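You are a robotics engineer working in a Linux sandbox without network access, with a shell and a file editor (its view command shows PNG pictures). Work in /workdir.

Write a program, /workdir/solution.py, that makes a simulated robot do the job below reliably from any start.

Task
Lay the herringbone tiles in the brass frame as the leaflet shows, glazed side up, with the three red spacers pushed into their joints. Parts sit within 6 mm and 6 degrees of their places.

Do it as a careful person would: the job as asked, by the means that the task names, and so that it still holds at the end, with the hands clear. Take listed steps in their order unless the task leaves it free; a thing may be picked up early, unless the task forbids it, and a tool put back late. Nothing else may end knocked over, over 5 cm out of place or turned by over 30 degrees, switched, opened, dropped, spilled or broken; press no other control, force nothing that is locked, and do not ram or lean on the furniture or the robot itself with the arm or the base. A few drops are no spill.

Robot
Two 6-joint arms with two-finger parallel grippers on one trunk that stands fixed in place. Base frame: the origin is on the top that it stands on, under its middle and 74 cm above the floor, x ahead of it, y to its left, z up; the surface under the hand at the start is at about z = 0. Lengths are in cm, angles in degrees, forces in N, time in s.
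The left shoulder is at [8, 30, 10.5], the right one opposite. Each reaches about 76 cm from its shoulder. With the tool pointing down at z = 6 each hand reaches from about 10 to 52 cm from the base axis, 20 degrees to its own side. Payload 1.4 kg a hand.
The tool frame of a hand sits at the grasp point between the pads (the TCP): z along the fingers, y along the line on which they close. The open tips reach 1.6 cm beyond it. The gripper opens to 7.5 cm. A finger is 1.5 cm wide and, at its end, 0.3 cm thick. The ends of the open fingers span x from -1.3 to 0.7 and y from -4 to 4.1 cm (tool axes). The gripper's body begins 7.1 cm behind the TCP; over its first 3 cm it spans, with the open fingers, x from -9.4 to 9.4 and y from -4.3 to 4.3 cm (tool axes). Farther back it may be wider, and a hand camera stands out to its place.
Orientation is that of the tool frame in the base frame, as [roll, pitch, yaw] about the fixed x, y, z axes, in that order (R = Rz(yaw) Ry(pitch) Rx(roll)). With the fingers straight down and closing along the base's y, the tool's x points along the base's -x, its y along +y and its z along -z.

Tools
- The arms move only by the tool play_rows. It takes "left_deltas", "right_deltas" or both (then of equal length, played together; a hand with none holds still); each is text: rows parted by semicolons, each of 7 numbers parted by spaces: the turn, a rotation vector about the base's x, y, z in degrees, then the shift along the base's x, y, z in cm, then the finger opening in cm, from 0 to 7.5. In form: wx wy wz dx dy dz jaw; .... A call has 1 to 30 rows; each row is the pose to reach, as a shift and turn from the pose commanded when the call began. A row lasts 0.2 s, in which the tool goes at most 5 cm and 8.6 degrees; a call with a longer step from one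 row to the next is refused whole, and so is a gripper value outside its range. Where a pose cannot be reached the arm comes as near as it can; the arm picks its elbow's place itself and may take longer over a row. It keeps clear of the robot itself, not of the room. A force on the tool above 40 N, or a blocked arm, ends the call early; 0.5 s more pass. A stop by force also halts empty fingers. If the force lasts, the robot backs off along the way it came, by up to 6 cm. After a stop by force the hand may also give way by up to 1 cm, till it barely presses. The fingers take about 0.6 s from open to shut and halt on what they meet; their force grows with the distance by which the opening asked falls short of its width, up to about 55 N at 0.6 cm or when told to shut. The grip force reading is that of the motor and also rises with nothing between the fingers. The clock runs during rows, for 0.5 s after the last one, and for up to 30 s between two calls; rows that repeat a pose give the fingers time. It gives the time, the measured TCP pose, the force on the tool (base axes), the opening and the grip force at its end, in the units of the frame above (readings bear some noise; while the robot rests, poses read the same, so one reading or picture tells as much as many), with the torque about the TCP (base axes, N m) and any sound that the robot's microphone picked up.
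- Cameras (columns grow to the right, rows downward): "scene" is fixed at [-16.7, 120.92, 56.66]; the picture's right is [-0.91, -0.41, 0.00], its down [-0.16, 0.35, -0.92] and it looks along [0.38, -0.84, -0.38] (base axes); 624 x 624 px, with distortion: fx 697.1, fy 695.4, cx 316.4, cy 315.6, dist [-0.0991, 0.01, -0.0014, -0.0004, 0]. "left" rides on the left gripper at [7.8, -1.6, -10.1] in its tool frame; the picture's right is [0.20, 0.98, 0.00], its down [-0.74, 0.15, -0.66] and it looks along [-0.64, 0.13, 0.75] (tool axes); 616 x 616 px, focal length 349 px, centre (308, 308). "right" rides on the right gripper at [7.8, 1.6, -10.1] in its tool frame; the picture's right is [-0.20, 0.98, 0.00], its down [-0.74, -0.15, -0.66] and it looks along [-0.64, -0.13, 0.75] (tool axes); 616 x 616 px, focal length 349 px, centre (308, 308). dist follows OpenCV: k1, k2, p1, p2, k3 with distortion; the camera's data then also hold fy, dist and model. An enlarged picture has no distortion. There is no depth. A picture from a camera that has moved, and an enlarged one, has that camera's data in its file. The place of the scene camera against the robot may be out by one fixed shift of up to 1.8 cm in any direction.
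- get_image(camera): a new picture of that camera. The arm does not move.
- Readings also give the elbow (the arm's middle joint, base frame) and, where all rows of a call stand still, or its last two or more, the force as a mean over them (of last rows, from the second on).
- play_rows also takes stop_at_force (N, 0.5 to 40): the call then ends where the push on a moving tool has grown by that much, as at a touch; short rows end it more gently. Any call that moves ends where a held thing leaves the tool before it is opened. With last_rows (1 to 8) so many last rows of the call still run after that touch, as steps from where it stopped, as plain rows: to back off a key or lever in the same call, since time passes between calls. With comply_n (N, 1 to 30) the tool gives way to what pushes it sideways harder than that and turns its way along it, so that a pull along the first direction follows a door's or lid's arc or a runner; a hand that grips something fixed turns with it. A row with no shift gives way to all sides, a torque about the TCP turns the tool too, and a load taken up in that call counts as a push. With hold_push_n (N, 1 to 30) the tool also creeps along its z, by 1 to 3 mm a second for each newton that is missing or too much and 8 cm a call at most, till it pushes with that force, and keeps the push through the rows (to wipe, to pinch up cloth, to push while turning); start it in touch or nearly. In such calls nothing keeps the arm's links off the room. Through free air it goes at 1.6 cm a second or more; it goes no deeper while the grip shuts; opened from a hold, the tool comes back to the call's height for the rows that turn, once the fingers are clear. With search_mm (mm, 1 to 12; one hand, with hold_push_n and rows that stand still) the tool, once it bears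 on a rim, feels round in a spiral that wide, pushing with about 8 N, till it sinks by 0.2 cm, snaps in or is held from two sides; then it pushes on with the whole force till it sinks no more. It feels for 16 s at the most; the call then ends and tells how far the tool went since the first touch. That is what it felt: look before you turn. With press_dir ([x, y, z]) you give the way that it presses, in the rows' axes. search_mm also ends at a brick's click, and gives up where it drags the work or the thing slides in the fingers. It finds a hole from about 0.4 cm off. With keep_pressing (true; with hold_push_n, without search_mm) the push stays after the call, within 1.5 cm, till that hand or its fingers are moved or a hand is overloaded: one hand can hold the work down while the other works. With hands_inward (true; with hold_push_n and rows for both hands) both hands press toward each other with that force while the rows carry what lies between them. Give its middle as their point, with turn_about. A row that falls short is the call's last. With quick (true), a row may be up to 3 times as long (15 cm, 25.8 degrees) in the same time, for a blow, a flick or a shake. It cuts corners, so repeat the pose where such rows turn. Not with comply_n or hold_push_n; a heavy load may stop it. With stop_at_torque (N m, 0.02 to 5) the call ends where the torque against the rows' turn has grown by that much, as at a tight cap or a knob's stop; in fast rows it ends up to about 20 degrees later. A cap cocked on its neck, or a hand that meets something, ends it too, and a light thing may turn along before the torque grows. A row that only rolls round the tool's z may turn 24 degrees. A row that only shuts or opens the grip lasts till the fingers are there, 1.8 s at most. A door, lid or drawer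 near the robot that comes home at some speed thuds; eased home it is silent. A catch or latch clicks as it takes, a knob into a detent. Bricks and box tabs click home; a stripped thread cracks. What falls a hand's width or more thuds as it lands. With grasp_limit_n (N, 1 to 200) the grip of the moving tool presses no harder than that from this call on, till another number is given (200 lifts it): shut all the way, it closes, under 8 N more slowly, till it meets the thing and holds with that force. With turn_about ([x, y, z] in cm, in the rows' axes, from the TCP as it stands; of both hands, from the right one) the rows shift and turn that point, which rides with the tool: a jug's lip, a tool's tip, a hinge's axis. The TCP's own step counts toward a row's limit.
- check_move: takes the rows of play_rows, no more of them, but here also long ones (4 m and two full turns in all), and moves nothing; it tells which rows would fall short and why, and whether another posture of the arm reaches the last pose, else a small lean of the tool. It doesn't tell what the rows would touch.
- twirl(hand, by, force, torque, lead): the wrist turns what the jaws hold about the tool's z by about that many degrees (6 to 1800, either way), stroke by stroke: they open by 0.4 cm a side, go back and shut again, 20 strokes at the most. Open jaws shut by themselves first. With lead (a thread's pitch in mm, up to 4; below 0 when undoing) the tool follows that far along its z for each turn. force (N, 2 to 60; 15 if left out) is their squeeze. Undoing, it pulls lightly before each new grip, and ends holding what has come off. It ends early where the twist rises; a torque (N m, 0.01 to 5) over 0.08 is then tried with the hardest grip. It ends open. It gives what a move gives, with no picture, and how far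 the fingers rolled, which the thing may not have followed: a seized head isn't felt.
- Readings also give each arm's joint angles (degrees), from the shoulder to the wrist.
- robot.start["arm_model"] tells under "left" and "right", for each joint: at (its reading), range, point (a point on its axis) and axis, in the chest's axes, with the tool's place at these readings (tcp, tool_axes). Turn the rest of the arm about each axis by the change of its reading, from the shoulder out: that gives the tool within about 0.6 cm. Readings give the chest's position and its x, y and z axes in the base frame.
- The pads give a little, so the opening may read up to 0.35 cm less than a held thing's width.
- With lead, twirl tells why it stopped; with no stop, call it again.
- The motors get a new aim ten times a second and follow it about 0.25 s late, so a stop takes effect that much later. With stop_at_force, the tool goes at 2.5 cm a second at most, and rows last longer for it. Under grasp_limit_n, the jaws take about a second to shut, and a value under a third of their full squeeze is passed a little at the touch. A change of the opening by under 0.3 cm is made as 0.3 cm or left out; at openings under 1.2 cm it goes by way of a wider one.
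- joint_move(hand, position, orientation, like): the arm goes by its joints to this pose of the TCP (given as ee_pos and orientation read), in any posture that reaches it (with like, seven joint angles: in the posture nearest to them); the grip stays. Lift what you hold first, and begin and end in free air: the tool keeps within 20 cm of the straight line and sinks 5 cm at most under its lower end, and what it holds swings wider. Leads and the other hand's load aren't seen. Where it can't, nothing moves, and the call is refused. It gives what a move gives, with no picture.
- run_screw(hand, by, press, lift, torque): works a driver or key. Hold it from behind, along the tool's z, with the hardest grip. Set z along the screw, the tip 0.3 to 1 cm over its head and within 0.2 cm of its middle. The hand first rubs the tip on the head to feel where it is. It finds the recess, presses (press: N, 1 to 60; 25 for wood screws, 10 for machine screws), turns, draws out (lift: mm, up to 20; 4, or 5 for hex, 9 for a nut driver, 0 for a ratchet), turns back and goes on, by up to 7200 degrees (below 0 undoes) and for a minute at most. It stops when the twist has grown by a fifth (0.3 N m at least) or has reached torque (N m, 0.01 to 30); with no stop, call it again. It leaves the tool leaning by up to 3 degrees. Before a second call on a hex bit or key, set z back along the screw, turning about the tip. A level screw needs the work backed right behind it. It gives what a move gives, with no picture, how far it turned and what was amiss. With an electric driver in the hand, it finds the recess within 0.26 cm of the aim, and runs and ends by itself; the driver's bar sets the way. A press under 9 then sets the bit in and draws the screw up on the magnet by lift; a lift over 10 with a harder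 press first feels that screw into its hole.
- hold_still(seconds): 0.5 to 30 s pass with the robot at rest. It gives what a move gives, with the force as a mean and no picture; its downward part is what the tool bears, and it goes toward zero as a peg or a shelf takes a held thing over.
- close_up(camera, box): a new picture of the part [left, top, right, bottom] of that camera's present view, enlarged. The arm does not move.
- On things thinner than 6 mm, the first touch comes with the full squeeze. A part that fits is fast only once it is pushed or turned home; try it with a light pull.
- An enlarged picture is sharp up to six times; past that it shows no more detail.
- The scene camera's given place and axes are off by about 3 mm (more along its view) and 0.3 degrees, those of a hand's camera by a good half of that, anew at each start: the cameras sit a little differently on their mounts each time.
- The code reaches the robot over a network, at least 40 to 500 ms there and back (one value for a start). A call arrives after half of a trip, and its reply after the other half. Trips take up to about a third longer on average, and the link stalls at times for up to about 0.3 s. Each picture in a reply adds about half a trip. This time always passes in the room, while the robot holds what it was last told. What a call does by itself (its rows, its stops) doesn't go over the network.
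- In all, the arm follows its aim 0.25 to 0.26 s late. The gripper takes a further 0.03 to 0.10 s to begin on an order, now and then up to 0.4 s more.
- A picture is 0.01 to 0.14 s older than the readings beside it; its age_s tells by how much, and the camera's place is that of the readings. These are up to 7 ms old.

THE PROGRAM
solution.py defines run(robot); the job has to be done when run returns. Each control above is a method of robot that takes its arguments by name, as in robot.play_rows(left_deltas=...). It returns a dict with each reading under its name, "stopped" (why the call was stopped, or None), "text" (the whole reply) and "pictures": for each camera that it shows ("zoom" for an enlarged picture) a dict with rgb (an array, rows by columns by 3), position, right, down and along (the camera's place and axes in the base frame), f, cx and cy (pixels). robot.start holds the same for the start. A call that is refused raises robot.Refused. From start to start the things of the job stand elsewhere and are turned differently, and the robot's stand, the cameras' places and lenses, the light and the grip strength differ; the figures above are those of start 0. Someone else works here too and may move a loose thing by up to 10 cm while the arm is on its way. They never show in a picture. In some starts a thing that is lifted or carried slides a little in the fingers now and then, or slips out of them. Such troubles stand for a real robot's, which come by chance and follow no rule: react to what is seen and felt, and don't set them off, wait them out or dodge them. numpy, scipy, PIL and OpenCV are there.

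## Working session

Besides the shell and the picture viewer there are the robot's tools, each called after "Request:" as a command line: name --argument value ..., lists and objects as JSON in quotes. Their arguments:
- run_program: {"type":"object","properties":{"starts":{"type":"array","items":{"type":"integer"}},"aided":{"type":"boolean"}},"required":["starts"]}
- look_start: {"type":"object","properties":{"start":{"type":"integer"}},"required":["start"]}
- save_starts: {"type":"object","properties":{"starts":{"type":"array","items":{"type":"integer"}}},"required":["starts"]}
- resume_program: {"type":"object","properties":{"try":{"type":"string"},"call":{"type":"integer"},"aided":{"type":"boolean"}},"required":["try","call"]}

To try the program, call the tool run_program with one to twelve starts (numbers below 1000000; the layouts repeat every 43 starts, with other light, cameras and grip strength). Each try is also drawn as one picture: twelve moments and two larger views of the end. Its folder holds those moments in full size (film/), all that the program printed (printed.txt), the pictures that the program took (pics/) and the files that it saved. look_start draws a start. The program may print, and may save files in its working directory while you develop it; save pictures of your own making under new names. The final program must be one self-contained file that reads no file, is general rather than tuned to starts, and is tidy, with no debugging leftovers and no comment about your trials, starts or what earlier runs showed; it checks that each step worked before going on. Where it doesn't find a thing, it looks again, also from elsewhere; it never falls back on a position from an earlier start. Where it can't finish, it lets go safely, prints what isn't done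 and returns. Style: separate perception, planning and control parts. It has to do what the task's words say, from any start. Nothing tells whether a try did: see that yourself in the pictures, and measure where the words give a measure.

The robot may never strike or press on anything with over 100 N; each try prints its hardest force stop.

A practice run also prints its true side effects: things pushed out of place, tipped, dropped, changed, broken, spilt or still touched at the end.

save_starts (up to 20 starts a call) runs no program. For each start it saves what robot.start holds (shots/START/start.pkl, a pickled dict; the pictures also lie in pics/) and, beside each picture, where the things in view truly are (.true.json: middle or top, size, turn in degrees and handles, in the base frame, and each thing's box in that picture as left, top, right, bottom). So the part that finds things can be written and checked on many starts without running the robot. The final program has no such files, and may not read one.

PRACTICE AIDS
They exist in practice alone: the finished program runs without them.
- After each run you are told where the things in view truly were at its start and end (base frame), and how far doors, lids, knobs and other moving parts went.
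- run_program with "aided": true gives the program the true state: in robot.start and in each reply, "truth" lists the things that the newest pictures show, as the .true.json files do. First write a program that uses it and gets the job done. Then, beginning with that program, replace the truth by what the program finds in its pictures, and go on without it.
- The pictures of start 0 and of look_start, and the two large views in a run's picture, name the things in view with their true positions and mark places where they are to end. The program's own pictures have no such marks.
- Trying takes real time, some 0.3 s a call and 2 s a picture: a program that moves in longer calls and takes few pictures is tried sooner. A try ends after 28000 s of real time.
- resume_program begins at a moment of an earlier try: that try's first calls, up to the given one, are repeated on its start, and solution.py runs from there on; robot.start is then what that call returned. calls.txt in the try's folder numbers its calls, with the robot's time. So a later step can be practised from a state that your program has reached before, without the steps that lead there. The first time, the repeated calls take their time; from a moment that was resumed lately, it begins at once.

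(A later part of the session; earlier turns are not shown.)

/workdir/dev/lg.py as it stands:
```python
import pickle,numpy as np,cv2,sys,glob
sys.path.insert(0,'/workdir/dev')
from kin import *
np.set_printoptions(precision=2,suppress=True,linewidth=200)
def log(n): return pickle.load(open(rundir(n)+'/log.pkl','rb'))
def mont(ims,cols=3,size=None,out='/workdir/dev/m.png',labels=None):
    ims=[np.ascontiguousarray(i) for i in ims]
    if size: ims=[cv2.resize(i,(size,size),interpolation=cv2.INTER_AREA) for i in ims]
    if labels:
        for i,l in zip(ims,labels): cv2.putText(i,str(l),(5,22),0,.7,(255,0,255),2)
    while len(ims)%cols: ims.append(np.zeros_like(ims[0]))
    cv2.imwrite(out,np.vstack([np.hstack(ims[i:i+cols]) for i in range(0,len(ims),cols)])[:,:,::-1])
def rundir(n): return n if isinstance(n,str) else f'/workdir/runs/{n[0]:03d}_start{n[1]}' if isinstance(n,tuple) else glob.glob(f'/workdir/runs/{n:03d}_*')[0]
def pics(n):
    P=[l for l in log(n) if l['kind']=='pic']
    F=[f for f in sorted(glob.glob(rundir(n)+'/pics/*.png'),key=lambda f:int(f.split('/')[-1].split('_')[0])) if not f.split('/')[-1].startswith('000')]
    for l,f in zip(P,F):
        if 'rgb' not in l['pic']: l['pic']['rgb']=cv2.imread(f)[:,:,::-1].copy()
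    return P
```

```bash
cd /workdir/dev; grep -n "" ../runs/022_start14/notes.txt | awk -F: '$1>330' | grep -v "lay: align\|held\|insert\|STEP\|slide\|search" | cut -c1-170 | tail -60; grep -c search ../runs/022_start14/notes.txt
```

```text
331:[841 p206] plan spacer [48.09 20.35  0.86] 32 left 56 3.4 2.12 False [28.   42.    0.87] 8.1
332:[845 p206] pick: first [ 0.01 -0.   -0.11] [-0.05  0.01  0.02] [ 2.  -0.2  0.6]
333:[846 p206] pick: down [ 0.01 -0.04  0.03] [-0.05  0.01  0.02] [1.6 0.6 0.2]
334:[847 p206] pick: shut [ 0.05 -0.07  0.03] [ 0.02  0.21 -0.38] 1.44
336:[859 p210] STAGED spacer [28.43 42.46  0.94] 31.79
338:[864 p212] plan spacer [28.4  42.56  0.7 ] 32 left 15 3.4 1.22 True [40.24 10.88  2.36] 1.2
339:[867 p212] pick: first [-0.13 -0.22 -0.25] [-0.02 -0.08  0.11] [-0.4 -0.4 -0.3]
340:[871 p212] pick: down [ 0.09  0.12 -0.02] [ 0.15  0.17 -0.08] [ 1.1  0.7 -0.2]
341:[872 p212] pick: shut [ 0.08  0.07 -0.18] [ 0.21  0.09 -0.08] 1.5
352:[900 p220] PLACED spacer [-0.09 -0.23 -0.04 -0.11 -1.03 -0.07]
354:[900 p220] NUDGE long teal tile [ 0.04  0.11  0.04 -0.23  0.08  0.01] [ 0.17 -0.04 -0.04  0.08  0.23  0.22] 0.4666666666666667
368:[939 p235] slid [ 0.11 -0.13 -0.04] of [ 0.17 -0.04  0.  ] turn 0.08887742434546908
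369:[939 p235] nudged [-0.11 -0.02  0.   -0.14  0.1   0.09]
372:[948 p239] plan spacer [40.55 35.65  0.77] 2 left 0 3.4 0.08 True [35.06  5.52  2.36] 0.1
373:[951 p239] pick: first [-0.12 -0.11 -0.11] [-0.04  0.07 -0.05] [0.2 0.5 0.4]
374:[955 p239] pick: down [0.08 0.03 0.08] [ 0.13 -0.05 -0.24] [ 0.2  0.1 -0.7]
375:[956 p239] pick: shut [-0.01  0.3  -0.28] [ 0.93  0.53 -0.31] 1.44
391:[996 p251] PLACED spacer [ 0.05 -0.08  0.02  0.07 -0.52 -1.17]
394:[1006 p255] plan spacer [38.67 41.21  1.44] 109 left -70 3.4 2.8 False [16.   -6.    1.07] 11.0
395:[1010 p255] pick: first [-0.14 -0.06 -0.24] [-0.29  0.11 -0.02] [0.6 0.  0.5]
396:[1011 p255] pick: down [ 0.   -0.03 -0.  ] [-0.15 -0.05 -0.08] [ 0.4 -1.   1.6]
397:[1012 p255] pick: shut [ 0.   -0.01 -0.  ] [-0.24 -0.01  0.02] 2.62
398:[1013 p255] SETBACK the fingers didn't close on the spacer
400:[1014 p255] SETBACK the spacer doesn't show where it was
516:[1241 p309] plan spacer [38.73 41.2   1.4 ] 109 left -70 3.4 5.86 False [16.   -6.    1.07] 14.0
517:[1244 p309] pick: first [ 0.02 -0.12  0.  ] [-0.04 -0.    0.08] [-4.  -0.1 -0.5]
518:[1245 p309] pick: down [-0.02 -0.   -0.01] [-0.13  0.04  0.28] [-0.1 -0.7  0.9]
519:[1246 p309] pick: shut [-0.01 -0.01  0.  ] [-0.04 -0.    0.28] 2.62
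520:[1247 p309] SETBACK the fingers didn't close on the spacer
522:[1248 p309] SETBACK the spacer doesn't show where it was
698:[1603 p393] plan spacer [38.83 41.12  1.49] 111 left 90 2.6 6.94 False [16.   -2.    1.16] 14.5
699:[1609 p395] plan spacer [38.68 41.18  1.32] 108 left -104 2.6 7.63 False [16.   -2.    1.44] 34.0
700:[1615 p397] plan spacer [38.8  41.09  1.5 ] 111 left -104 3.4 4.4 False [16.   -2.    1.44] 30.8
701:[1618 p397] pick: first [-0.16 -0.   -0.16] [0.02 0.12 0.01] [ 0.4 -0.3  1.6]
702:[1622 p397] pick: down [-0.12 -0.02 -0.13] [-0.15  0.44 -0.06] [1.5 0.5 2.8]
703:[1623 p397] pick: shut [-0.2  -0.01 -0.1 ] [-0.05  0.61 -0.05] 2.53
704:[1624 p397] SETBACK the fingers didn't close on the spacer
706:[1626 p397] SETBACK the spacer doesn't show where it was
774:[1762 p430] NUDGE long teal tile [-0.05 -0.    0.02 -0.21  0.14 -1.05] [ 0.05 -0.05 -0.02  0.14  0.22  0.61] 0.45006731744132505
781:[1784 p437] slid [ 0.03  0.03 -0.02] of [ 0.05 -0.05  0.  ] turn 0.18916964197853758
782:[1784 p437] nudged [-0.01 -0.04  0.01 -0.18  0.11 -0.87]
229
```

```bash
cd /workdir/dev; cat > t59.py <<'EOF'
from lg import *
st,L=log('/workdir/runs/022_start14')
for k in (1000,1005,1013,1240,1603):
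    for j in range(k,k+8):
        T=[x for x in L[j][2].get('truth',[]) if 'spacer' in x['name'] and x['centre'][1]>30]
        if T: print(j,[(x['centre'],x['yaw'],x['tilt']) for x in T]); break
EOF
python t59.py; python show.py 22 14 253:256 307:310 size=400 cols=3; sed -n '/^class Spacer/,/^class /p' ../src/p3_shapes.py | head -70
```

```text
1000 [([39.1, 39.9, 1.2], 135.0, 108)]
1005 [([39.1, 39.9, 1.2], 135.0, 108)]
1013 [([39.2, 39.9, 1.2], 135.0, 108)]
1240 [([39.2, 39.9, 1.2], 135.0, 108)]
1603 [([39.3, 39.8, 1.2], 134.0, 108)]
class Spacer:
    """A spacer; its pose lies under the middle of the flange, z up the knob, x along the T's stem."""
    KNOB, HEIGHT, FLANGE, BLADE = 0.8, 2.0, 1.4, 0.8
    GOOD_FIT, FAIR_FIT = 0.045, 0.1
    MIDDLE = np.array([0.0, 0.0, 0.7])
    BODY = [np.vstack([ring(FLANGE, 0), ring(FLANGE, 0.2), ring(KNOB, 0.4)]),
            np.vstack([ring(KNOB, 0), ring(KNOB, HEIGHT - 0.1), ring(KNOB - 0.1, HEIGHT)]),
            np.vstack([grid([-0.12, 0.12], [-0.9, 0.9], [0, -0.45]), grid([-0.05, 0.05], [-0.8, 0.8], [-BLADE])]),
            np.vstack([grid([0, 0.9], [-0.12, 0.12], [0, -0.45]), grid([0, 0.8], [-0.05, 0.05], [-BLADE])])]
    MARK = [grid([-0.125, 0.125], [-0.55, 0.55], [HEIGHT]), grid([0, 0.58], [-0.125, 0.125], [HEIGHT])]

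    def __init__(self, pose):
        self.pose = pose
        self.measured, self.turn_known = False, False
        self.sightings, self.weight, self.junction = 0, 0.0, None

    def __str__(self):
        return "spacer"

    @property
    def middle(self):
        return self.pose.apply(self.MIDDLE)

    @property
    def hull(self):
        return np.vstack(self.BODY)

    def sighted(self, middle, weight):
        """Takes a rough sighting into the mean of such, unless the pose has been measured."""
        self.sightings += 1
        if not self.measured:
            self.weight = 0.7 * self.weight + weight
            self.pose = self.pose.shifted((middle - self.middle) * weight / self.weight)

    def boxes(self, pose=None, margin=0.0):
        pose = pose or self.pose
        if not self.measured:
            return [Box(pose.raised(self.MIDDLE[2]), np.full(3, 1.6 + margin))]
        return [Box(pose @ Pose([0, 0, z]), np.array(half) + margin) for z, half in
                ((0.12, (1.3, 1.3, 0.15)), (1.0, (0.75, 0.75, 1.0)), (-0.4, (0.8, 0.8, 0.4)))]


def outline(mask, strength, unknown, count):
    """Points on a mask's border, set on the steepest fall of strength, away from unknown pixels."""
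    contours = cv2.findContours(mask.astype(np.uint8), cv2.RETR_EXTERNAL, cv2.CHAIN_APPROX_NONE)[0]
    points = np.vstack([contour[:, 0] for contour in contours]) + 0.5
    inside = (points > 3).all(1) & (points < np.array(mask.shape[::-1]) - 3).all(1)
    points = points[inside & (sample(grow(unknown, 3).astype(np.uint8), points, 0) == 0)]
    points = points[::max(1, len(points) // count)]
    if not len(points):
        return points
    soft = cv2.GaussianBlur(mask.astype(np.float32), (0, 0), 2.5)
    normals = -unit(np.stack([sample(slope, points) for slope in np.gradient(soft)[::-1]], 1))
    fall = -np.gradient(sample(strength, points[:, None] + np.arange(-3, 3.1, 0.5)[:, None] * normals[:, None]), axis=1)
    return points + (0.5 * refine_peak(fall, fall[:, 1:-1].argmax(1) + 1) - 3)[:, None] * normals


def match_outline(camera, pose, parts, pixels):
    """Pairs outline pixels with the nearest sides of some convex parts' joint silhouette."""
    options = []
    for part in parts:
        corners = camera.project(pose.apply(part))[0]
        hull = cv2.convexHull(corners.astype(np.float32), returnPoints=False)[:, 0]
        starts, ends = hull, np.roll(hull, -1)
        sides = corners[ends] - corners[starts]
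        normals = unit(sides)[:, ::-1] * [1, -1]
        distances = pixels @ normals.T - (corners[starts] * normals).sum(1)
        k = distances.argmax(1)
        along = ((pixels - corners[starts[k]]) * sides[k]).sum(1) / np.maximum(norm(sides[k]) ** 2, 1e-9)
        points = part[starts[k]] + np.clip(along, 0, 1)[:, None] * (part[ends[k]] - part[starts[k]])
```

View /workdir/dev/m.png

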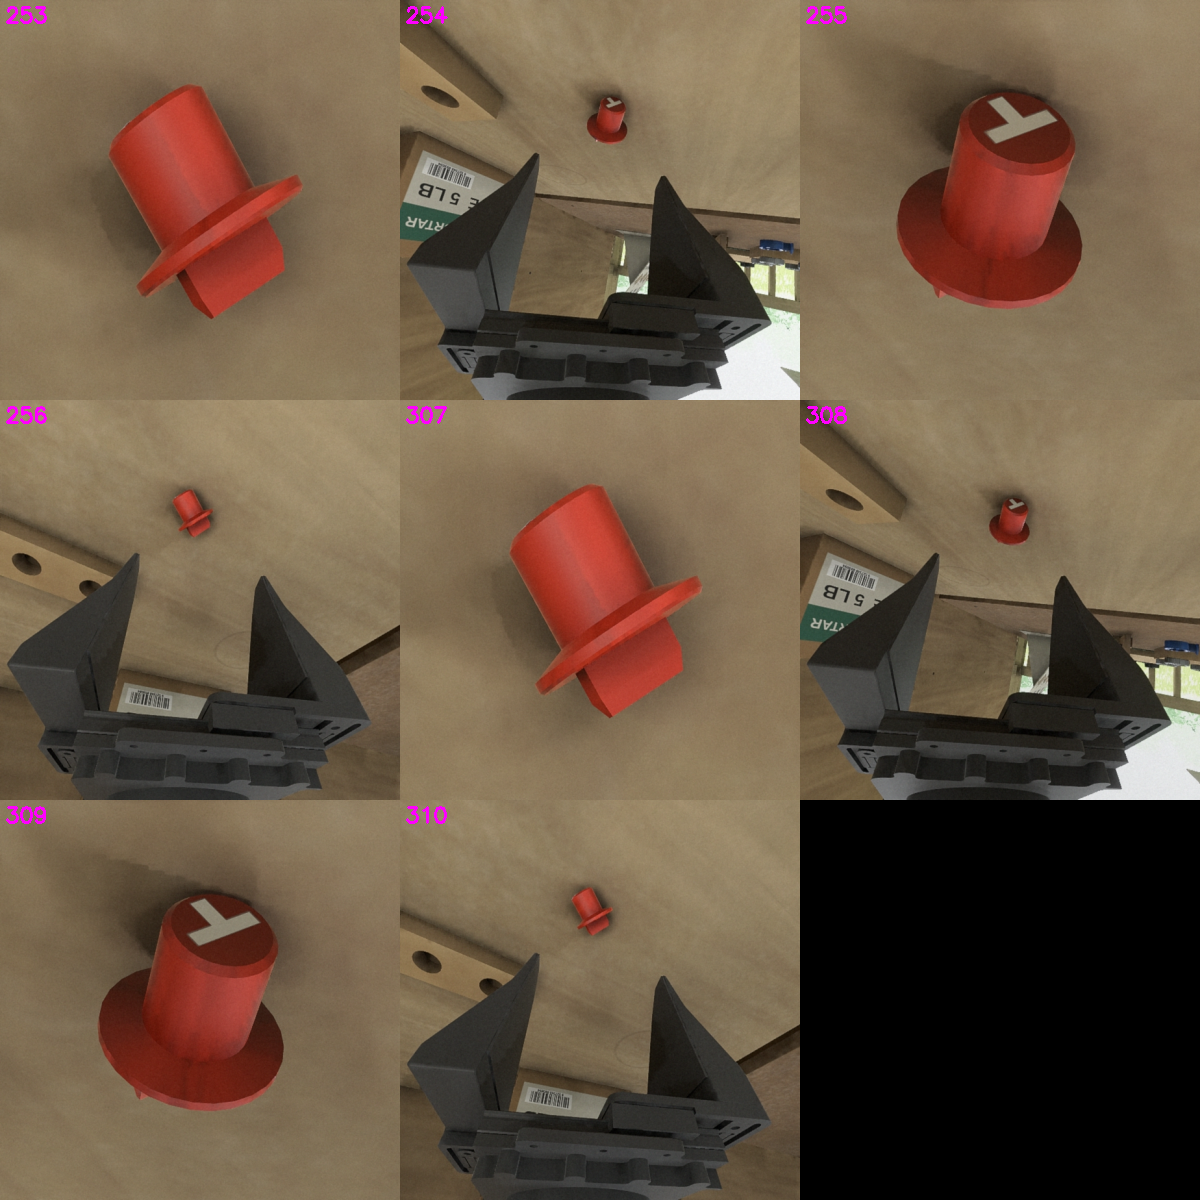

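```bash
cd /workdir/dev; grep "FETCH\|slid \|drag\|SETBACK\|plan \|PLACED\|STAGED" ../runs/022_start28/notes.txt | grep -v "out of reach" | cut -c1-170 | awk 'NR<=75'
```

```text
[45 p21] plan square teal tile [25.54 47.92  1.1 ] 0 left 16.0 6.4 0.67 True [43.94  3.32  3.09] 0.7
[67 p25] PLACED square teal tile [ 0.07  0.01  0.    0.   -0.03 -0.04]
[72 p26] plan square white tile [16.97  1.05  1.11] 0 right 16.0 6.4 0.7 True [44.06 -6.89  2.45] 0.7
[111 p34] PLACED square white tile [ 0.07  0.02  0.01 -0.   -0.04  0.19]
[111 p34] FETCH square teal tile [66.5  26.28  1.1 ] [64.11 25.56  1.1 ] 6.6 1.6189609729546244 [ 0.63 -0.11 -0.77]
[121 p36] drag: down [0.06 0.01 0.12] [-0.14 -0.36  0.17] [ 0.08 -0.1  -0.18] [1.  0.3 1.2]
[122 p36] drag: shut 4.74
[123 p36] drag [-0.35  0.04  0.04] [ 0.06  0.34 -0.22] [-0.37 -0.02 -0.15] [9.9 1.  1.9] 4.74
[127 p37] slid [-2.18 -0.69  0.  ] of [-2.39 -0.72  0.  ] turn 16.635094252295808
[131 p38] plan square teal tile [64.3  25.61  1.1 ] 0 left 32.0 6.4 3.65 False [12.    4.    1.15] 7.8
[147 p40] STAGED square teal tile [11.99  4.06  1.1 ] 0.01
[154 p41] plan square teal tile [11.95  4.07  1.1 ] 0 right 8.0 6.4 0.17 True [ 44.09 -12.01   3.28] 0.2
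[178 p46] PLACED square teal tile [ 0.2  -0.1   0.    0.01 -0.05  1.07]
[182 p47] plan long white tile [ 17.32 -22.29   1.09] 0 right 16.0 6.4 0.69 True [41.38 -1.89  3.12] 0.7
[189 p48] plan long white tile [ 17.33 -22.32   1.09] 0 right 8.0 6.4 1.45 True [41.38 -1.9   3.2 ] 2.4
[193 p48] SETBACK the fingers met something on their way down to the long white tile
[200 p49] plan long white tile [ 17.31 -22.45   1.1 ] 0 right 8.0 6.4 2.84 True [41.37 -1.91  2.44] 3.1
[206 p50] plan long white tile [ 17.32 -22.43   1.11] 0 right 16.0 6.4 3.27 True [41.37 -1.91  3.32] 3.3
[259 p60] PLACED long white tile [-0.19 -0.02  0.01  0.01 -0.07  0.58]
[264 p61] plan long teal tile [48.01 38.14  1.1 ] 0 left 24.0 6.4 1.47 True [38.98 -9.6   3.36] 1.7
[307 p69] PLACED long teal tile [ 0.1   0.14  0.01 -0.07  0.02  0.85]
[313 p70] plan long white tile [ 14.25 -41.98   1.1 ] 0 right 16.0 6.4 0.76 True [36.24  3.12  3.24] 0.8
[322 p71] plan long white tile [ 14.21 -42.01   1.1 ] 0 right 16.0 6.4 1.2 True [36.23  3.11  3.24] 1.2
[329 p72] plan long white tile [ 14.21 -42.01   1.1 ] 0 right 8.0 6.4 2.74 True [36.23  3.11  3.08] 3.0
[330 p72] SETBACK the right arm stopped (stopped in row 1 (right hand): the arm was blocked (arm near the robot's body); the commanded pose is now the measured one)
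[335 p73] plan long white tile [ 14.22 -42.01   1.1 ] 0 right 16.0 6.4 3.18 True [36.23  3.11  3.32] 3.2
[336 p73] SETBACK the right arm stopped (stopped in row 2 (right hand): the arm was blocked (arm near the robot's body); the commanded pose is now the measured one)
[341 p74] plan long white tile [ 14.22 -42.02   1.1 ] 0 right 16.0 6.4 3.69 True [36.23  3.11  3.24] 3.7
[348 p75] plan long white tile [ 14.21 -42.03   1.1 ] 0 right 16.0 6.4 3.47 True [36.23  3.11  3.32] 3.5
[354 p76] plan long white tile [ 14.19 -42.03   1.1 ] 0 right 8.0 6.4 3.33 True [36.23  3.11  3.08] 3.6
[360 p77] plan long white tile [ 14.19 -42.03   1.1 ] 0 right 16.0 6.4 4.27 True [36.23  3.11  3.24] 4.3
[367 p78] plan long white tile [ 14.19 -42.03   1.1 ] 0 right 24.0 6.4 4.47 True [36.23  3.11  3.12] 4.5
[373 p79] plan long white tile [ 14.19 -42.03   1.1 ] 0 right 0.0 6.4 0.02 False [14.    2.    1.15] 4.2
[380 p80] plan long white tile [ 14.18 -42.04   1.1 ] 0 right 0.0 6.4 0.06 False [14.    2.    1.15] 4.2
[387 p81] plan long white tile [ 14.18 -42.04   1.1 ] 0 right 8.0 6.4 5.75 True [36.23  3.11  3.08] 6.1
[393 p82] plan long white tile [ 14.18 -42.04   1.1 ] 0 right 16.0 6.4 6.2 True [36.23  3.11  3.32] 6.2
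[399 p83] plan long white tile [ 14.18 -42.04   1.1 ] 0 right 16.0 6.4 6.68 True [36.23  3.11  3.24] 6.7
[400 p83] SETBACK the right arm stopped (stopped in row 2 (right hand): the arm was blocked (arm near the robot's body); the commanded pose is now the measured one)
[406 p84] plan long white tile [ 14.18 -42.04   1.1 ] 0 right 16.0 6.4 6.49 True [36.23  3.11  3.32] 6.5
[412 p85] plan long white tile [ 14.18 -42.04   1.1 ] 0 right 8.0 6.4 6.38 True [36.23  3.11  3.08] 6.7
[418 p86] plan long white tile [ 14.18 -42.04   1.1 ] 0 right 16.0 6.4 7.3 True [36.23  3.11  3.24] 7.3
[424 p87] plan long white tile [ 14.17 -42.05   1.1 ] 0 right -22.0 6.4 1.87 False [12.   -6.    1.15] 7.0
[431 p88] plan long white tile [ 14.17 -42.05   1.1 ] 0 right -22.0 6.4 2.01 False [12.   -6.    1.15] 7.1
[437 p89] plan long white tile [ 14.18 -42.05   1.1 ] 0 right 0.0 6.4 2.54 False [14.    0.    1.15] 6.7
[444 p90] plan long white tile [ 14.17 -42.05   1.1 ] 0 right 0.0 6.4 2.58 False [14.    0.    1.15] 6.7
[451 p91] plan long white tile [ 14.17 -42.05   1.1 ] 0 right 32.0 6.4 2.98 False [14.    4.    1.15] 7.1
[457 p92] plan long white tile [ 14.17 -42.05   1.1 ] 0 right 24.0 6.4 7.47 True [36.23  3.11  3.12] 7.5
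[464 p93] plan long white tile [ 14.17 -42.05   1.1 ] 0 right -10.0 6.4 3.39 False [10.   -8.    1.15] 7.6
[471 p94] plan long white tile [ 14.17 -42.05   1.1 ] 0 right -10.0 6.4 3.41 False [10.   -8.    1.15] 7.6
[477 p95] plan long white tile [ 14.17 -42.05   1.1 ] 0 right 8.0 6.4 8.75 True [36.23  3.11  3.08] 9.1
[483 p96] plan long white tile [ 14.17 -42.05   1.1 ] 0 right 16.0 6.4 9.18 True [36.23  3.11  3.32] 9.2
[484 p96] SETBACK the right arm stopped (stopped in row 2 (right hand): the arm was blocked (arm near the robot's body); the commanded pose is now the measured one)
[489 p97] plan long white tile [ 14.17 -42.05   1.11] 0 right 16.0 6.4 9.7 True [36.23  3.11  3.24] 9.7
[496 p98] plan long white tile [ 14.17 -42.06   1.11] 0 right -22.0 6.4 4.44 False [12.   -6.    1.15] 9.5
[514 p100] STAGED long white tile [11.93 -5.79  1.1 ] 0.0
[519 p101] plan long white tile [11.95 -5.77  1.1 ] 0 right 16.0 6.4 0.68 True [36.23  3.1   3.24] 0.7
[562 p110] PLACED long white tile [ 0.07 -0.07  0.01 -0.04 -0.09 -0.45]
[562 p110] SETBACK the spacer doesn't show where it was
[591 p117] plan long teal tile [44.52 21.91  1.11] 0 left 8.0 5.35 4.18 True [33.63 -4.59  3.32] 4.2
[644 p128] PLACED long teal tile [ 0.1   0.21  0.   -0.09  0.04  0.95]
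[644 p128] SETBACK the spacer doesn't show where it was
[644 p128] SETBACK the spacer doesn't show where it was
[670 p134] FETCH long white tile [ 54.17 -45.31   1.1 ] [ 43.2  -46.03   1.1 ] 3.2 -11.704594713866985 [ 0.54  0.06 -0.84]
[678 p136] drag: down [ 0.06 -0.01  0.09] [-0.12 -0.34 -0.07] [-0.04 -0.12 -0.38] [-2.3 -0.2 -0.3]
[679 p136] drag [-0.58 -0.03  0.05] [ 0.08  1.   -0.14] [-0.62 -0.14 -0.29] [ 8.3 -2.8  1.4] 3.18
[680 p136] drag [-0.18  0.01 -0.03] [-0.16  0.2   0.03] [-0.71 -0.1  -0.28] [-0.4  0.9  0.5] 3.18
[681 p136] drag [-0.08 -0.02 -0.09] [0.23 0.07 0.01] [-0.64 -0.1  -0.3 ] [ 5.3 -1.5  2.1] 3.18
[682 p136] drag [-0.08  0.04 -0.12] [ 0.2   0.08 -0.08] [-0.62 -0.05 -0.38] [ 1.7 -0.4  1.1] 3.18
[695 p139] slid [-8.42 -1.81  0.  ] of [-10.98  -0.72   0.  ] turn 32.81396556353123
[699 p140] plan long white tile [ 45.79 -47.14   1.1 ] 0 right 8.0 6.4 0.34 True [ 31.16 -12.24   3.15] 0.3
[731 p147] PLACED long white tile [-0.01  0.07  0.01 -0.03 -0.13  0.64]
[769 p162] slid [ 0.19  0.08 -0.05] of [0.15 0.1  0.  ] turn -0.14755727930793228
[807 p177] slid [ 0.18  0.05 -0.05] of [0.23 0.12 0.  ] turn 0.05529699224614859
[807 p177] FETCH long teal tile [62.93 15.47  1.09] [66.91 13.38  1.09] 3.2 -0.6228753222280874 [ 0.62 -0.16 -0.77]
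[815 p179] drag: down [ 0.08 -0.05 -0.02] [-0.03  0.04  0.06] [-0.03 -0.23 -0.22] [ 1.8 -0.7  0.8]
```

```bash
cd /workdir/dev; grep "FETCH\|slid \|drag\|SETBACK\|plan \|PLACED\|STAGED\|slide" ../runs/022_start28/notes.txt | grep -v "out of reach" | cut -c1-170 | awk -F'[[ ]' '$2>=807' | head -48; python - <<'EOF'
from lg import *
st,L=log('/workdir/runs/022_start28')
for k in (800,):
    for j in range(k,k+12):
        T=[x for x in L[j][2].get('truth',[]) if x['centre'][0]>55]
        if T: print(j,[(x['name'],x['centre'],x['yaw']) for x in T]); break
EOF
```

```text
[807 p177] slid [ 0.18  0.05 -0.05] of [0.23 0.12 0.  ] turn 0.05529699224614859
[807 p177] FETCH long teal tile [62.93 15.47  1.09] [66.91 13.38  1.09] 3.2 -0.6228753222280874 [ 0.62 -0.16 -0.77]
[815 p179] drag: down [ 0.08 -0.05 -0.02] [-0.03  0.04  0.06] [-0.03 -0.23 -0.22] [ 1.8 -0.7  0.8]
[816 p179] drag [-0.01 -0.   -0.26] [0.06 0.51 0.1 ] [-0.04 -0.23 -0.46] [-3.4  0.4 -0.4] 3.25
[817 p179] drag [-0.23  0.14 -0.34] [-0.01  0.4  -0.27] [-0.26 -0.08 -0.8 ] [-4.2  1.   0.7] 3.25
[822 p180] slid [ 2.11 -1.93  0.01] of [ 3.98 -2.1   0.  ] turn -24.270601211862157
[822 p180] FETCH long teal tile [65.05 13.54  1.1 ] [67.04 12.04  1.1 ] 3.2 2.2932508591606195 [ 0.62 -0.17 -0.77]
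[832 p182] drag: down [ 0.04 -0.04  0.23] [ 0.01 -0.13 -0.03] [-0.02 -0.08  0.09] [-1.   1.  -0.2]
[833 p182] drag [-0.18 -0.12 -0.7 ] [0.17 0.52 0.01] [-0.2 -0.2 -0.6] [-10.9   3.3  -0.1] 3.18
[838 p183] slid [ 0.66 -0.92  0.  ] of [ 1.99 -1.51  0.  ] turn -9.429156750325369
[838 p183] FETCH long teal tile [65.71 12.62  1.1 ] [60.46 22.29  1.1 ] 2.0 5.18567998516863 [ 0.79 -0.23 -0.57]
[848 p185] slide: down [-0.19  0.09 -0.07] [0.2  0.67 0.04] [-1.06  0.29 -2.65] [-0.3  0.3  2.9]
[848 p185] slide [-5.27  9.71 -0.   -0.    0.    0.  ] [-0.14 -0.06] -2.650432720588236 [-0.3  0.3  2.9] [65.73 12.58  1.1 ] [ 0.12 -0.16  0.05]
[850 p186] slide [-4.7  8.5  0.   0.   0.   0. ] [-0.52  0.72] -2.7278619117647076 [ 1.8 -1.1  2.1] [65.16 13.79  1.1 ] [-0.13 -0.02  0.16]
[852 p187] slide [-3.84  6.84  0.    0.    0.    0.  ] [-0.51  0.68] -2.6199672058823604 [ 1.9 -2.6  2. ] [64.3  15.45  1.1 ] [-0.16  0.15  0.17]
[854 p188] slide [-2.88  5.48  0.   -0.    0.    0.  ] [-0.47  0.68] -2.5198756617647016 [ 1.1 -0.8  2. ] [63.34 16.81  1.1 ] [-0.41  0.41  0.18]
[856 p189] slide [-2.2   3.75  0.    0.    0.   -0.  ] [-0.5   0.52] -2.3935103676470564 [ 1.9 -1.2  2.1] [62.66 18.54  1.1 ] [-0.43  0.73  0.16]
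[858 p190] slide [-1.23  2.03  0.    0.    0.   -0.  ] [-0.46  0.42] -2.348831323529409 [ 1.7 -1.3  1.5] [61.69 20.26  1.1 ] [-0.52  0.84  0.17]
[860 p191] slide [-0.03  0.61 -0.    0.    0.   -0.  ] [-0.38  0.43] -2.2120944117647054 [ 5.5 -1.2 -0.3] [60.49 21.68  1.1 ] [-0.79  0.93  0.15]
[864 p192] slid [-5.23  8.91  0.  ] of [-5.25  9.67  0.  ] turn -24.533124320984818
[867 p193] plan long teal tile [60.45 21.49  1.1 ] 0 left 24.0 6.4 3.11 True [28.55  0.47  3.36] 3.1
[915 p203] PLACED long teal tile [-0.02  0.05  0.   -0.15  0.07 -0.55]
[924 p205] slide: down [-0.02 -0.07 -0.08] [ 0.3   0.17 -0.13] [-0.44  0.27 -1.09] [-3.5  2.9  2.9]
[924 p205] slide [ 0.01 -0.24 -0.    0.    0.   -0.67] [-0.02 -0.11] -1.0873724264705884 [-3.5  2.9  2.9] [36.14  3.41  2.41] [-0.01 -0.08  0.08]
[930 p207] slid [ 0.09  0.02 -0.02] of [ 0.02 -0.23  0.  ] turn -0.3763129385974935
[939 p209] slide: down [-0.05 -0.06 -0.09] [-0.12  0.18 -0.1 ] [-0.44  0.17 -1.39] [-0.9  0.3  3.4]
[939 p209] slide [-0.01 -0.22 -0.    0.    0.    0.53] [ 0.01 -0.14] -1.3866484267618735 [-0.9  0.3  3.4] [43.84  3.48  2.37] [0.04 0.06 0.09]
[941 p210] slide [-0.04 -0.22 -0.    0.    0.    0.51] [ 0.02 -0.65] -1.5277544117646968 [-7.3  7.   4.5] [43.88  3.48  2.37] [0.11 0.17 0.18]
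[943 p211] slide [-0.03 -0.2  -0.    0.    0.    0.65] [ 0.01 -0.83] -1.5980356617647065 [-1.8  2.8  4.4] [43.87  3.46  2.37] [0.12 0.15 0.16]
[945 p212] slide [-0.03 -0.19 -0.    0.    0.    0.79] [ 0.01 -1.01] -1.5586809558823536 [-2.6  3.9  4.8] [43.87  3.45  2.37] [0.11 0.14 0.16]
[947 p213] slide [-0.04 -0.1  -0.    0.    0.    0.84] [ 0.01 -1.1 ] -1.5778344117647092 [-2.2  3.3  4.2] [43.88  3.35  2.36] [0.09 0.14 0.17]
[949 p214] slide [-0.04 -0.08 -0.    0.    0.    0.67] [-0.03 -1.19] -1.569783088235293 [-2.6  3.   3.5] [43.88  3.32  2.36] [0.09 0.13 0.17]
[951 p215] slide [-0.04 -0.07 -0.    0.    0.    0.79] [-0.04 -1.25] -1.5596358823529433 [2.  1.2 5.7] [43.88  3.3   2.36] [0.07 0.13 0.16]
[953 p216] slide [-0.04  0.01 -0.    0.    0.    0.73] [-0.03 -1.25] -1.5693423529411739 [3.  0.8 5.6] [43.88  3.22  2.36] [0.05 0.14 0.16]
[957 p217] slid [ 0.07 -0.32 -0.  ] of [ 0.03 -0.26  0.  ] turn 0.1396749771344048
[957 p217] SETBACK the spacer doesn't show where it was
[989 p225] plan square white tile [ 42.42 -34.79   1.1 ] 0 right 0.0 6.4 0.01 True [28.58 -7.15  3.27] 0.0
[1022 p233] PLACED square white tile [ 0.09  0.    0.   -0.08 -0.19  0.24]
[1032 p237] plan spacer [27.73 10.65  0.7 ] 31 right 15 3.4 1.01 True [41.27  0.7   2.36] 1.0
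[1077 p249] PLACED spacer [ 0.15 -0.07 -0.06 -0.03 -0.09 -2.28]
[1087 p251] slide: down [-0.   -0.04 -0.02] [ 0.06 -0.01 -0.21] [-0.43 -0.28 -0.88] [0.8 1.1 4.2]
[1087 p251] slide [ 0.21 -0.14 -0.    0.    0.   -0.39] [-0.01 -0.06] -0.8753381268516778 [0.8 1.1 4.2] [38.68 -9.47  2.39] [-0.04  0.01  0.02]
[1089 p252] slide [ 0.2  -0.15 -0.    0.    0.   -0.51] [ 0.43 -0.33] -1.0472250000000005 [-2.  -0.2  4.7] [38.69 -9.47  2.37] [-0.01  0.09  0.  ]
[1091 p253] slide [ 0.2  -0.17 -0.    0.    0.   -0.49] [ 0.59 -0.45] -1.0290897058823538 [-2.1  0.7  4.6] [38.69 -9.46  2.36] [0.01 0.11 0.01]
[1093 p254] slide [ 0.19 -0.18 -0.    0.    0.   -0.47] [ 0.73 -0.61] -1.0199380147058834 [-3.4  1.5  4.9] [38.69 -9.44  2.36] [0.01 0.14 0.01]
[1095 p255] slide [ 0.19 -0.18 -0.    0.    0.   -0.45] [ 0.88 -0.74] -1.0320162499999994 [-2.1  0.   5.6] [38.7  -9.44  2.36] [0.04 0.16 0.03]
[1097 p256] slide [ 0.15 -0.14 -0.    0.    0.   -0.42] [ 0.95 -0.71] -1.0623036764705862 [-3.3  1.2  3.5] [38.74 -9.48  2.36] [0.2  0.28 0.03]
[1099 p257] slide [ 0.03 -0.05 -0.    0.    0.   -0.42] [ 0.86 -0.68] -1.0428456617647055 [0.7 1.7 3.7] [38.86 -9.56  2.36] [0.27 0.38 0.04]
800 [('long teal tile', [61.9, 14.6, 0.6], -119.0), ('leaflet', [62.4, -15.4, 13.3], -83.0)]
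```

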